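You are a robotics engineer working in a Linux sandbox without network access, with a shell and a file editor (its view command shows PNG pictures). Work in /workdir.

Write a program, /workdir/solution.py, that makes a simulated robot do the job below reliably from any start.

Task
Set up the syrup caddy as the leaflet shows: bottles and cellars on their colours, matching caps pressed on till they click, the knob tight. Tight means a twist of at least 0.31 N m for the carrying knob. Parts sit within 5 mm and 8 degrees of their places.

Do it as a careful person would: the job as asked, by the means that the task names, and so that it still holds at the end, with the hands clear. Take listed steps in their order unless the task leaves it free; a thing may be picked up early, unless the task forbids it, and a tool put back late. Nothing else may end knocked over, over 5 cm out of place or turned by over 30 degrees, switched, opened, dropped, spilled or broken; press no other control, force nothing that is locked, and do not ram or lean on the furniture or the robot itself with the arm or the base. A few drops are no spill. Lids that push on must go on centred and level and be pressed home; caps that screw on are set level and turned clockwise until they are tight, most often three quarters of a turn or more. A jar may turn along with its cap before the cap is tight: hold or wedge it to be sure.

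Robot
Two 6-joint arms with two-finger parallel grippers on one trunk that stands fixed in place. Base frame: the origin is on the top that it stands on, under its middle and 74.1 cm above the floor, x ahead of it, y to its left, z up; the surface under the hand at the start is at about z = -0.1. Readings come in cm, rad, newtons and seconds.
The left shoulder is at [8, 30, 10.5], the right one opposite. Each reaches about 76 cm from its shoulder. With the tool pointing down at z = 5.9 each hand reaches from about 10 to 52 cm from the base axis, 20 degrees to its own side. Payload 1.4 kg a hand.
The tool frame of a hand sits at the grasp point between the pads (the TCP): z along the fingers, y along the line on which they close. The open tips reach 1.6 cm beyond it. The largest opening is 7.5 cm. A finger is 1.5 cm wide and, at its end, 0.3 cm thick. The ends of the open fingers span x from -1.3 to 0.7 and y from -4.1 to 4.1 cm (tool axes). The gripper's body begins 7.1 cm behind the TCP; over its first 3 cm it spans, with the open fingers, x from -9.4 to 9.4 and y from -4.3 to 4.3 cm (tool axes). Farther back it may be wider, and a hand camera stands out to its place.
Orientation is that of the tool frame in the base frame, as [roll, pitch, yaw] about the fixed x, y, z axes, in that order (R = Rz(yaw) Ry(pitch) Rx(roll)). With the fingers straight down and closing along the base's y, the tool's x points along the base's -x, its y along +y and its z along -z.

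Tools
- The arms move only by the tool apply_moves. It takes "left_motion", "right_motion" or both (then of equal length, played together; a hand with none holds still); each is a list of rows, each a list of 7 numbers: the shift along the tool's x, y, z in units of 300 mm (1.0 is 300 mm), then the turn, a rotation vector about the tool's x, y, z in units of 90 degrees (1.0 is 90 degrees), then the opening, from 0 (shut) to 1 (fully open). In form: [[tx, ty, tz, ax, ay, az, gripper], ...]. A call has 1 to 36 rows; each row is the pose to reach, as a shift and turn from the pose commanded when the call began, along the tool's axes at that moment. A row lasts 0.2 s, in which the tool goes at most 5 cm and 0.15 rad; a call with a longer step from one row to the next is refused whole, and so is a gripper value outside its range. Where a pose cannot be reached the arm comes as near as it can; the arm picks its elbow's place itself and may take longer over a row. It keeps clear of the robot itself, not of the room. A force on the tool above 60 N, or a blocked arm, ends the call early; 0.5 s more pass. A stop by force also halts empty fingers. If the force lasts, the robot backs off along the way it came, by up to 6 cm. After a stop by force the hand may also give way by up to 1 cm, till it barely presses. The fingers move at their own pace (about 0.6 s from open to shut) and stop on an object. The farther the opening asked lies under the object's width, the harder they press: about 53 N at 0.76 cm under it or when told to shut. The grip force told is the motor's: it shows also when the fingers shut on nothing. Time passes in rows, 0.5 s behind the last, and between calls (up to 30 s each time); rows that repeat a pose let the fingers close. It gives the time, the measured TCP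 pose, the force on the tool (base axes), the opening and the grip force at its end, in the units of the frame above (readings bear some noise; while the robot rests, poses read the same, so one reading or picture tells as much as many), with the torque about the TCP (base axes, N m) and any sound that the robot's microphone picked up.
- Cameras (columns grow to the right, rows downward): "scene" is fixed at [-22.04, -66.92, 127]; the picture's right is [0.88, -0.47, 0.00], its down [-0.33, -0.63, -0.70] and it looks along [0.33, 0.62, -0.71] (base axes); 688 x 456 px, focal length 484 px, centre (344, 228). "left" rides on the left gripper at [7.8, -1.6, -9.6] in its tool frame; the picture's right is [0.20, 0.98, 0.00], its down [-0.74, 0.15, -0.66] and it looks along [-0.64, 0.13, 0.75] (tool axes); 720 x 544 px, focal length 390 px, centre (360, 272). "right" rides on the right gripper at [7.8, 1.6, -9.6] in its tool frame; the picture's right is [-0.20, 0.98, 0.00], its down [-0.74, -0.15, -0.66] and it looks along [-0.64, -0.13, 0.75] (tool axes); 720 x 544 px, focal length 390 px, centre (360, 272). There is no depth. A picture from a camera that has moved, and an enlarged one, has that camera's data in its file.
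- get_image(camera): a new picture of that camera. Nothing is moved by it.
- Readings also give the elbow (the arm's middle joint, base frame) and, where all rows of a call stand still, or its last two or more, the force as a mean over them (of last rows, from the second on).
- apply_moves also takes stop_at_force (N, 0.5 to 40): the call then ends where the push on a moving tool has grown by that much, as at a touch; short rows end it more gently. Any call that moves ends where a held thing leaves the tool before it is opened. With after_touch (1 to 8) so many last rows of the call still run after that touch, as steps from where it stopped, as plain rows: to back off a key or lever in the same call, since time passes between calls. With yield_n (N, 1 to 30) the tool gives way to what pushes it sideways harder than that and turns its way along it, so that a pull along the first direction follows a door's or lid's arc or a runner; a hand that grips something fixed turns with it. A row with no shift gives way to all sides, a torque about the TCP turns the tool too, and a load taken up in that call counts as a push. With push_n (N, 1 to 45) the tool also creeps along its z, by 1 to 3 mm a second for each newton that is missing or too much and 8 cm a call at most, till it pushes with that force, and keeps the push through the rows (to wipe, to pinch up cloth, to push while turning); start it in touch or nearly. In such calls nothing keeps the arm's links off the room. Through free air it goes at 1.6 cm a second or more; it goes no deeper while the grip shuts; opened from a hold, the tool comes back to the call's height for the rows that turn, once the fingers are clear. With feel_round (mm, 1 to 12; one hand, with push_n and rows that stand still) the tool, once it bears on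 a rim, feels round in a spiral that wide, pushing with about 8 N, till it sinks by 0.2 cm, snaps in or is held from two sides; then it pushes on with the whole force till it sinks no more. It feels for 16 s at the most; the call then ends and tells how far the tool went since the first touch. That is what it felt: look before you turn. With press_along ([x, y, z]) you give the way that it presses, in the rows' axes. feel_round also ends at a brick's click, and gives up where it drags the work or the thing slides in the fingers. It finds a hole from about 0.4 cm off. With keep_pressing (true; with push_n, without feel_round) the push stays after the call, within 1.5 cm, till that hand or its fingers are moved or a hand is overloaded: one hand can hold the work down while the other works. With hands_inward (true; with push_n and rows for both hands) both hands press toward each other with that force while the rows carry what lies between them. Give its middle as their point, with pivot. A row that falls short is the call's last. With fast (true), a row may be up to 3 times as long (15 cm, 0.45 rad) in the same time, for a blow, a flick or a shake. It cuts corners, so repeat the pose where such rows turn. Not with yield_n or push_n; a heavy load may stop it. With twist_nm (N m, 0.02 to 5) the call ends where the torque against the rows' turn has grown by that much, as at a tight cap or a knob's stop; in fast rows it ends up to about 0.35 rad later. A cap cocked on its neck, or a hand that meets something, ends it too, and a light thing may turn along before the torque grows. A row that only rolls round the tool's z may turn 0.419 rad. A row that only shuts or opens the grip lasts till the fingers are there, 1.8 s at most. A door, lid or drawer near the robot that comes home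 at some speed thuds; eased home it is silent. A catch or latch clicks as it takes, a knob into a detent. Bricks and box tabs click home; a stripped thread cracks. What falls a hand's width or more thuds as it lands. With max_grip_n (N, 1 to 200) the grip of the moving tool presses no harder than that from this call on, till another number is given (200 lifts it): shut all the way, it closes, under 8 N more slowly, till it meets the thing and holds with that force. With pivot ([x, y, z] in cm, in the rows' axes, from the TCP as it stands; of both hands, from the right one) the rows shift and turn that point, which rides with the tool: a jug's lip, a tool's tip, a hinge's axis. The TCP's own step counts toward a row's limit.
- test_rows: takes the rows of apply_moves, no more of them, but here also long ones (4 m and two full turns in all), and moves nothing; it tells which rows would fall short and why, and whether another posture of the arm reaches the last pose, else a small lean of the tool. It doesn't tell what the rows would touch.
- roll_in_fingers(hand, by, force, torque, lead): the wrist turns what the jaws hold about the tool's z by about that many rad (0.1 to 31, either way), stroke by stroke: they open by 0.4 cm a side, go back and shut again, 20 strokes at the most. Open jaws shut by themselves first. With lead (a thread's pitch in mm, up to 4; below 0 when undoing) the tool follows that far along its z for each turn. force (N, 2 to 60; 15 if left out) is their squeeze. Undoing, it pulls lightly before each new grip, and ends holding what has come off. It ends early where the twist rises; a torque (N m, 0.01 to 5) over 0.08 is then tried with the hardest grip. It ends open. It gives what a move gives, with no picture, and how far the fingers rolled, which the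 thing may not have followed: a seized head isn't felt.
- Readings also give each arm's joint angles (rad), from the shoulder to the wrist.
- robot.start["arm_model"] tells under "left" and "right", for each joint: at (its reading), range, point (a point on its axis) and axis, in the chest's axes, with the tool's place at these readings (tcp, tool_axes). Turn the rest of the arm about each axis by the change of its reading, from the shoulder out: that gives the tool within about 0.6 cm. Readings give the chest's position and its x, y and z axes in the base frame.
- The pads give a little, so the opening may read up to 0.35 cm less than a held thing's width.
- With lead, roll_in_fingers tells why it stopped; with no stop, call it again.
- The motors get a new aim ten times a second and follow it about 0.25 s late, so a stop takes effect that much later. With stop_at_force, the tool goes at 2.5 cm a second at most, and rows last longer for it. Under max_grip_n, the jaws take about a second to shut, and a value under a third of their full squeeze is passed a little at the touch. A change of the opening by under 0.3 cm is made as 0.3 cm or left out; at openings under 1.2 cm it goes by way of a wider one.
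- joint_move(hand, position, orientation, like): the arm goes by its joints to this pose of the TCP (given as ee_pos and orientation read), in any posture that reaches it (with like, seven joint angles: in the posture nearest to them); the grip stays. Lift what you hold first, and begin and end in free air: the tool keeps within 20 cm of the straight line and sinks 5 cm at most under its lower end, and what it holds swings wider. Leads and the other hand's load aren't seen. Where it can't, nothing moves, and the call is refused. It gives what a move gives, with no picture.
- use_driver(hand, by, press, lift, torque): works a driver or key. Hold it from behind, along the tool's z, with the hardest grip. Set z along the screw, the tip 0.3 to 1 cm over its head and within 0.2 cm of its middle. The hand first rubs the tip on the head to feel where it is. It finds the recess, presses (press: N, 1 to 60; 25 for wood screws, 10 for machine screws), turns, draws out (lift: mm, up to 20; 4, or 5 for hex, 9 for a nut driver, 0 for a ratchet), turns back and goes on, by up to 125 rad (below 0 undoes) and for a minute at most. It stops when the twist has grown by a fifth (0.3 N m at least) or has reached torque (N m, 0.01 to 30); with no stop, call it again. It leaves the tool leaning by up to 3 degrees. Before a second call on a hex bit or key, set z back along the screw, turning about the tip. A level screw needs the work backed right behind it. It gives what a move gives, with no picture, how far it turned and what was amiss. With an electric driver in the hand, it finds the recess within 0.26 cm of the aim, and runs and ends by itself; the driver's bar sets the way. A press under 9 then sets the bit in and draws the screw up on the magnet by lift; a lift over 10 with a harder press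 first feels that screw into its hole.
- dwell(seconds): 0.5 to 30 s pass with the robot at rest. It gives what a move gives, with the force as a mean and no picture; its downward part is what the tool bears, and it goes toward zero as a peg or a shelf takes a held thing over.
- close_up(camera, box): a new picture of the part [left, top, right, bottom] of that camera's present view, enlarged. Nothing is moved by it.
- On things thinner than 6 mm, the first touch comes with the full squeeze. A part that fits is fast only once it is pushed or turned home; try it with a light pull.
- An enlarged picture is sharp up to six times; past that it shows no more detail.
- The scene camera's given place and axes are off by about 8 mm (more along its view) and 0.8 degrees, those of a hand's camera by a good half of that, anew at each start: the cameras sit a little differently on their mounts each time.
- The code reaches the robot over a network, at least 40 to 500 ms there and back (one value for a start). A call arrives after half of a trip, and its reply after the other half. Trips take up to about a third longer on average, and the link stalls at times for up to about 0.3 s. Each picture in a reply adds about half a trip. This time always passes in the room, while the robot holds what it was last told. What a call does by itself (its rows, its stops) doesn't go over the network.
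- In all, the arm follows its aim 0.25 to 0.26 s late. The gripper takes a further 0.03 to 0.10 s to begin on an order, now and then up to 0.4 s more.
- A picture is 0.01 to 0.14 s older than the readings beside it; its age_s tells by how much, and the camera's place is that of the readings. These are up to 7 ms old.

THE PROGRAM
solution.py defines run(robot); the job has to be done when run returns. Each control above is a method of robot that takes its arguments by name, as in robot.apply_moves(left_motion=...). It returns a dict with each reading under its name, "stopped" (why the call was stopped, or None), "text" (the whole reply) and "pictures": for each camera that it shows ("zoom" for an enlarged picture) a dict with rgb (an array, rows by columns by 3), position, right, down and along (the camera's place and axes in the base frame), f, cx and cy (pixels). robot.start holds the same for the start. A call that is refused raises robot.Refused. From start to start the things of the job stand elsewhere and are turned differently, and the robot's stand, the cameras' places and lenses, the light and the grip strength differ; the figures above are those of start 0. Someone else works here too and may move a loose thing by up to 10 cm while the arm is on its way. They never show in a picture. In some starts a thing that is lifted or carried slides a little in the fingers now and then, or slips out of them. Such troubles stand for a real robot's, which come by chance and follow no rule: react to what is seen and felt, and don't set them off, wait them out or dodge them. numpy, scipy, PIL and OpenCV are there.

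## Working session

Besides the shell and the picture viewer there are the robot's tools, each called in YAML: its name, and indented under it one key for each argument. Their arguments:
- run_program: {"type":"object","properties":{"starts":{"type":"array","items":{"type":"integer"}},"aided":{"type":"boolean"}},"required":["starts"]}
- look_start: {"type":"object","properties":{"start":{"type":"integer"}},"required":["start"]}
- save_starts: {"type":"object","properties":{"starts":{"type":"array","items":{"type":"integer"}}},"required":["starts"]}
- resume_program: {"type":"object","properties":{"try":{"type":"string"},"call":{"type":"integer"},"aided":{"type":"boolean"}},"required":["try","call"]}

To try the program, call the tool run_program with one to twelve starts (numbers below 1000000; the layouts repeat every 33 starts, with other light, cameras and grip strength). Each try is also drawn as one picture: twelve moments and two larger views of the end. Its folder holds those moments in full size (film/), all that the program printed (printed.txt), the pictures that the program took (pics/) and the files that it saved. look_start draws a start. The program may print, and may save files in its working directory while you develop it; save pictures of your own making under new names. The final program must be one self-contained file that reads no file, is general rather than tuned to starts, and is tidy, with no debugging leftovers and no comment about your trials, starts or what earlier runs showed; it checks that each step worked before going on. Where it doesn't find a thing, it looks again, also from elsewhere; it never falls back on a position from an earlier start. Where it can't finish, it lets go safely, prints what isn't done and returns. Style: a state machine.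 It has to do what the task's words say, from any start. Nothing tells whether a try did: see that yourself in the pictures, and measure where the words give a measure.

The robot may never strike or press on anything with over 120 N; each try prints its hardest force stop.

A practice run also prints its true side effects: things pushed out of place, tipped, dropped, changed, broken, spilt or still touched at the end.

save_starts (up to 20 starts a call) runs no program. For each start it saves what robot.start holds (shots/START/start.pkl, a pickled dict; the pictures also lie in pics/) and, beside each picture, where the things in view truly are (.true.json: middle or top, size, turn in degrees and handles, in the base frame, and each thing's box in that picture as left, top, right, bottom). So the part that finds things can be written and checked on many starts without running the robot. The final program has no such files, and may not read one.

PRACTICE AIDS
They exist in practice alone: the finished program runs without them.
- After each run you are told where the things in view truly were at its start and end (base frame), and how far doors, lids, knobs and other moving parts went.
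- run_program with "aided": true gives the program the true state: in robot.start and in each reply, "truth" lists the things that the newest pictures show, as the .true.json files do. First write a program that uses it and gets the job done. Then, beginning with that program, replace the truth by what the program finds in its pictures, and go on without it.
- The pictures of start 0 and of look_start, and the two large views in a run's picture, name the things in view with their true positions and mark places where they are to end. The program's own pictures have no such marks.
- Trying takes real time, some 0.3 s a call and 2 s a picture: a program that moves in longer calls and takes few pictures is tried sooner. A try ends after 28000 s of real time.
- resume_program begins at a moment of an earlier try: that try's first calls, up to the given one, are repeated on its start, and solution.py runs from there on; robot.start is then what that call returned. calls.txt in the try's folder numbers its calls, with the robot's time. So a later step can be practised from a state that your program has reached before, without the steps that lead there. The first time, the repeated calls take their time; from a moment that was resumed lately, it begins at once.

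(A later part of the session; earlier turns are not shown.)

run_program:
  starts: [12]
  aided: true

```text
start 12: the program crashed; ended at 496 s after 245 calls; force stops 0; side effects: none; picture: runs/018_start12/film.png
truly, at the start (base frame, cm): syrup caddy base middle [30.6, 4.5, 7.2], turned -90.0 degrees; maple syrup bottle middle [48.2, 21.4, 5.1], turned -92.0 degrees; cherry syrup bottle middle [48.7, 35.4, 5.1], turned -92.0 degrees; blueberry syrup bottle middle [48.5, 28.4, 5.1], turned -92.0 degrees; apple syrup bottle middle [28.0, 24.8, 5.1], turned -137.0 degrees; small salt cellar middle [31.0, 31.1, 4.0], turned -76.0 degrees; small pepper cellar middle [28.5, 37.7, 4.0], turned 67.0 degrees; guide plate middle [44.6, -20.5, 2.8], turned -92.0 degrees; short spacer middle [28.9, -14.1, 1.6], turned -176.0 degrees; long spacer middle [26.6, -18.3, 3.4], turned -17.0 degrees; hotcake sign middle [27.2, -24.5, 4.1], turned -92.0 degrees; yellow pour cap middle [36.7, 35.8, 2.0], turned -92.0 degrees; red pour cap middle [34.9, 22.6, 2.0], turned 39.0 degrees; blue pour cap middle [36.5, 28.8, 2.0], turned -92.0 degrees; green pour cap middle [42.3, 24.6, 2.0], turned -92.0 degrees; carrying knob middle [33.1, -26.7, 2.3], turned -92.0 degrees
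truly, at the end (base frame, cm): syrup caddy base middle [30.6, 4.5, 7.2], turned -90.0 degrees; maple syrup bottle middle [48.2, 21.4, 5.1], turned -92.0 degrees; cherry syrup bottle middle [48.8, 35.3, 5.1], turned -89.0 degrees; blueberry syrup bottle middle [32.7, 10.6, 5.9], turned -38.0 degrees; apple syrup bottle middle [32.8, -1.5, 5.9], turned -151.0 degrees; small salt cellar middle [25.8, 4.6, 4.8], turned 101.0 degrees; small pepper cellar middle [33.6, 4.5, 4.8], turned 52.0 degrees; guide plate middle [29.8, 4.5, 5.3], turned -89.0 degrees; long spacer middle [29.9, 4.5, 10.0], turned -41.0 degrees; hotcake sign middle [27.2, -24.5, 4.1], turned -92.0 degrees; yellow pour cap middle [36.7, 35.8, 2.0], turned -92.0 degrees; red pour cap middle [34.9, 22.6, 2.0], turned 39.0 degrees; blue pour cap middle [36.5, 28.8, 2.0], turned -92.0 degrees; green pour cap middle [42.3, 24.6, 2.0], turned -92.0 degrees; carrying knob middle [29.8, 4.5, 15.7], turned -32.0 degrees; grey drying tray middle [39.5, 28.7, 0.5], turned -92.0 degrees
Traceback (most recent call last):
  File "solution.py", line 1770, in run
    try: experiment(job,label)
         ~~~~~~~~~~^^^^^^^^^^^
  File "solution.py", line 1764, in experiment
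    def experiment(job,label): job.work(getattr(job,label))
                               ~~~~~~~~^^^^^^^^^^^^^^^^^^^^
  File "solution.py", line 1444, in work
    state = state()
  File "solution.py", line 1568, in pick
    arm.rise(11, 2.0)
    ~~~~~~~~^^^^^^^^^
  File "solution.py", line 1137, in rise
    self.move(path[:allowed + 1], pace)
    ~~~~~~~~~^^^^^^^^^^^^^^^^^^^^^^^^^^
  File "solution.py", line 1120, in move
    raise Trouble(self.reply["stopped"])
<run_path>.Trouble: stopped in row 5 (left hand): the held thing left the tool; the commanded pose is now the measured one
```

```bash
cd /workdir; sed -n '/pick knob/,$p' runs/018*/trace.txt | grep -v -e shot -e ===== -e settle -e 'seat view' -e 'in hand' -e 'stroke True' | sed 's/np.float64//g; s/released \[(.*)\]/released/' | cut -c1-200
```

```text
[154|341|52] grasp ('right', 0, (-0.46), 'tilt', 20, 'take -0.19 set -0.09 slide 0.0')
[157|350|52] hover 9.20 (116, (0.8017241379310345)) [-0.01  0.02  0.02 -0.   -0.   -0.  ]
[159|354|52] gripped 3.50 3.60 26.20 [ 0.09 -0.1   0.05]
[169|371|53] peck 0 [0. 0.] [-0.06  0.08  0.54] [-0.15  0.13 -0.66] [ 0.4 -0.5  0.7]
[170|372|53] down 0.00 [-0.1   0.12  0.73] [2.7 1.5 5.9]
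[172|375|53]    heard ['stopped in row 3 (right hand): the torque grew by the amount asked; the commanded pose is now the measured one']
[172|375|53] stroke False 0.73 [-0.06  0.06  0.75] -0.06 [ 0.4 -0.6  2.9] 3.46
[177|382|53] tighten 3.00 -0.02 0.08 [-0.13  0.03  0.55] [ 0.7  0.  11.7] [0.01 3.16 2.31 2.6  0.95 0.92] 3.46
[178|383|53] tighten 6.00 -0.03 0.08 [-0.12  0.02  0.53] [-1.5 -0.6  9.5] [0.06 3.12 2.35 2.62 1.14 1.16] 3.46
[179|385|53] tighten 9.00 -0.03 0.08 [-0.01 -0.08  0.52] [-1.8 -2.2  9. ] [0.23 3.41 1.87 3.05 1.15 1.16] 3.46
[180|386|53] tighten 12.00 -0.06 0.08 [-0.1  -0.01  0.56] [-1.  -0.9  9.1] [0.06 3.03 2.57 2.51 0.93 1.15] 3.46
[181|388|53] tighten 15.00 -0.05 0.08 [-0.11  0.01  0.55] [-1.4 -0.8  9.3] [0.06 3.02 2.57 2.57 0.97 1.19] 3.46
[182|389|53] tighten 18.00 -0.02 0.08 [-0.17  0.03  0.54] [-0.2  1.7 11.2] [-0.02  3.27  2.17  2.95  0.71  0.98] 3.46
[183|391|53] tighten 21.00 0.00 0.08 [-0.12  0.01  0.55] [-1.4 -0.8 10.1] [0.02 3.01 2.61 2.61 0.72 1.04] 3.46
[184|392|53] tighten 24.00 -0.01 0.08 [-0.2   0.09  0.56] [ 0.4  2.4 12.8] [-0.08  3.13  2.44  2.85  0.53  0.92] 3.46
[185|394|53] tighten 27.00 -0.07 0.08 [-0.16  0.07  0.53] [-1.3 -1.4  9.6] [-0.04  2.95  2.66  2.66  0.55  1.07] 3.46
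[186|395|53] tighten 30.00 -0.01 0.08 [-0.1   0.01  0.54] [-0.8  0.6 10.2] [0.04 3.14 2.36 2.92 0.59 1.13] 3.46
[187|397|53] tighten 33.00 0.00 0.08 [-0.19  0.11  0.52] [ 0.2  0.  11.5] [-0.12  3.02  2.49  2.86  0.19  0.67] 3.46
[188|398|53] tighten 36.00 -0.11 0.08 [-0.09  0.03  0.52] [-1.1 -1.4 10.8] [0.02 3.11 2.35 2.97 0.35 1.04] 3.46
[189|400|53] tighten 39.00 -0.06 0.08 [ 0.01 -0.04  0.53] [-2.1 -0.4 11.3] [0.15 3.27 2.11 3.18 0.55 1.53] 3.46
[190|401|53] tighten 42.00 -0.10 0.08 [-0.06  0.01  0.52] [-0.5  0.9 12.1] [0.03 3.29 2.05 3.21 0.21 0.95] 3.46
[191|402|53] tighten 45.00 -0.01 0.08 [-0.01 -0.02  0.51] [-2.  -1.6  9.3] [0.07 2.92 2.63 2.66 0.12 0.96] 3.46
[192|404|53] tighten 48.00 -0.01 0.08 [-0.11  0.06  0.52] [-0.8 -1.5  9.8] [-0.07  3.1   2.34  2.92 -0.1   0.94] 3.46
[193|405|53] tighten 51.00 -0.02 0.08 [-0.06  0.03  0.53] [ 0.2  0.6 11.7] [-0.02  3.04  2.46  2.77 -0.1   1.07] 3.46
[194|407|53] tighten 54.00 -0.02 0.08 [-0.16  0.04  0.5 ] [ 0.6  0.7 11.7] [-0.11  3.31  1.98  3.07 -0.17  1.26] 3.46
[195|408|53] tighten 57.00 -0.01 0.08 [ 0.02 -0.06  0.49] [ 0.   1.8 11.3] [ 0.04  3.37  1.83  3.19 -0.22  1.49] 3.46
[196|410|53] tighten 60.00 -0.03 0.08 [-0.01 -0.05  0.49] [-0.6  0.2  9. ] [ 0.01  3.74  1.24  3.63 -0.3   1.45] 3.46
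[200|414|53] released [ 29.8   4.5  13.7 -32.    0. ] [ 29.8   4.5  -0.1 -90.    0. ]
[200|414|55] grasp ('left', 0, (-0.17), 'tilt', 8, 'take -0.00 set -0.13 slide 0.0')
[203|424|56] hover 5.80 (100, (0.9888888888888889)) [-0.    0.01 -0.01  0.    0.   -0.  ]
[206|430|56] gripped 4.42 4.60 31.30 [ 0.05 -0.01 -0.03]
[216|446|57] peck 0 [0. 0.] [0.07 0.07 0.35] [ 0.12 -0.   -0.56] [ 2.8 -3.2  1.3]
[217|448|57] down 0.00 [ 0.06 -0.12  0.06] [ 0.7 -0.3  2.4]
[220|450|57] released [  32.8   -1.5    1.1 -151.     0. ] [ 29.8   4.5  -0.1 -90.    0. ]
[220|450|59] grasp ('left', 1, (-0.81), 'tilt', 12, 'take -0.00 set -0.17 slide 0.0')
[222|456|59] hover 2.77 (102, (0.9150326797385621)) [-0.04  0.03  0.03 -0.   -0.    0.  ]
[225|461|59] gripped 2.80 2.90 29.70 [-0.15  0.07 -0.03]
[235|476|60] peck 0 [0. 0.] [0.07 0.02 0.49] [ 0.02  0.18 -0.73] [ 2.5 -0.8  0.2]
[236|478|60] down 0.00 [-0.13  0.19  0.04] [ 1.4 -0.6  2.4]
[239|480|60] released [ 32.7  10.6   1.1 -38.    0. ] [ 29.8   4.5  -0.1 -90.    0. ]
[239|480|62] grasp ('left', 0, (-0.68), 'tilt', -4, 'take -0.20 set -0.24 slide 0.0')
[242|489|63] hover 5.79 (100, (0.9555555555555555)) [ 0.05  0.   -0.02  0.    0.    0.  ]
[244|493|63] gripped 4.51 4.60 30.90 [ 0.04 -0.02 -0.11]
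[245|496|63]    heard ['stopped in row 5 (left hand): the held thing left the tool; the commanded pose is now the measured one']
[245|496|63] Traceback (most recent call last):
  File "solution.py", line 1770, in run
    try: experiment(job,label)
         ~~~~~~~~~~^^^^^^^^^^^
  File "solution.py", line 1764, in experiment
    def experiment(job,label): job.work(getattr(job,label))
                               ~~~~~~~~^^^^^^^^^^^^^^^^^^^^
  File "solution.py", line 1444, in work
    state = state()
  File "solution.py", line 1568, in pick
    arm.rise(11, 2.0)
    ~~~~~~~~^^^^^^^^^
  File "solution.py", line 1137, in rise
    self.move(path[:allowed + 1], pace)
    ~~~~~~~~~^^^^^^^^^^^^^^^^^^^^^^^^^^
  File "solution.py", line 1120, in move
    raise Trouble(self.reply["stopped"])
<run_path>.Trouble: stopped in row 5 (left hand): the held thing left the tool; the commanded pose is now the measured one
```

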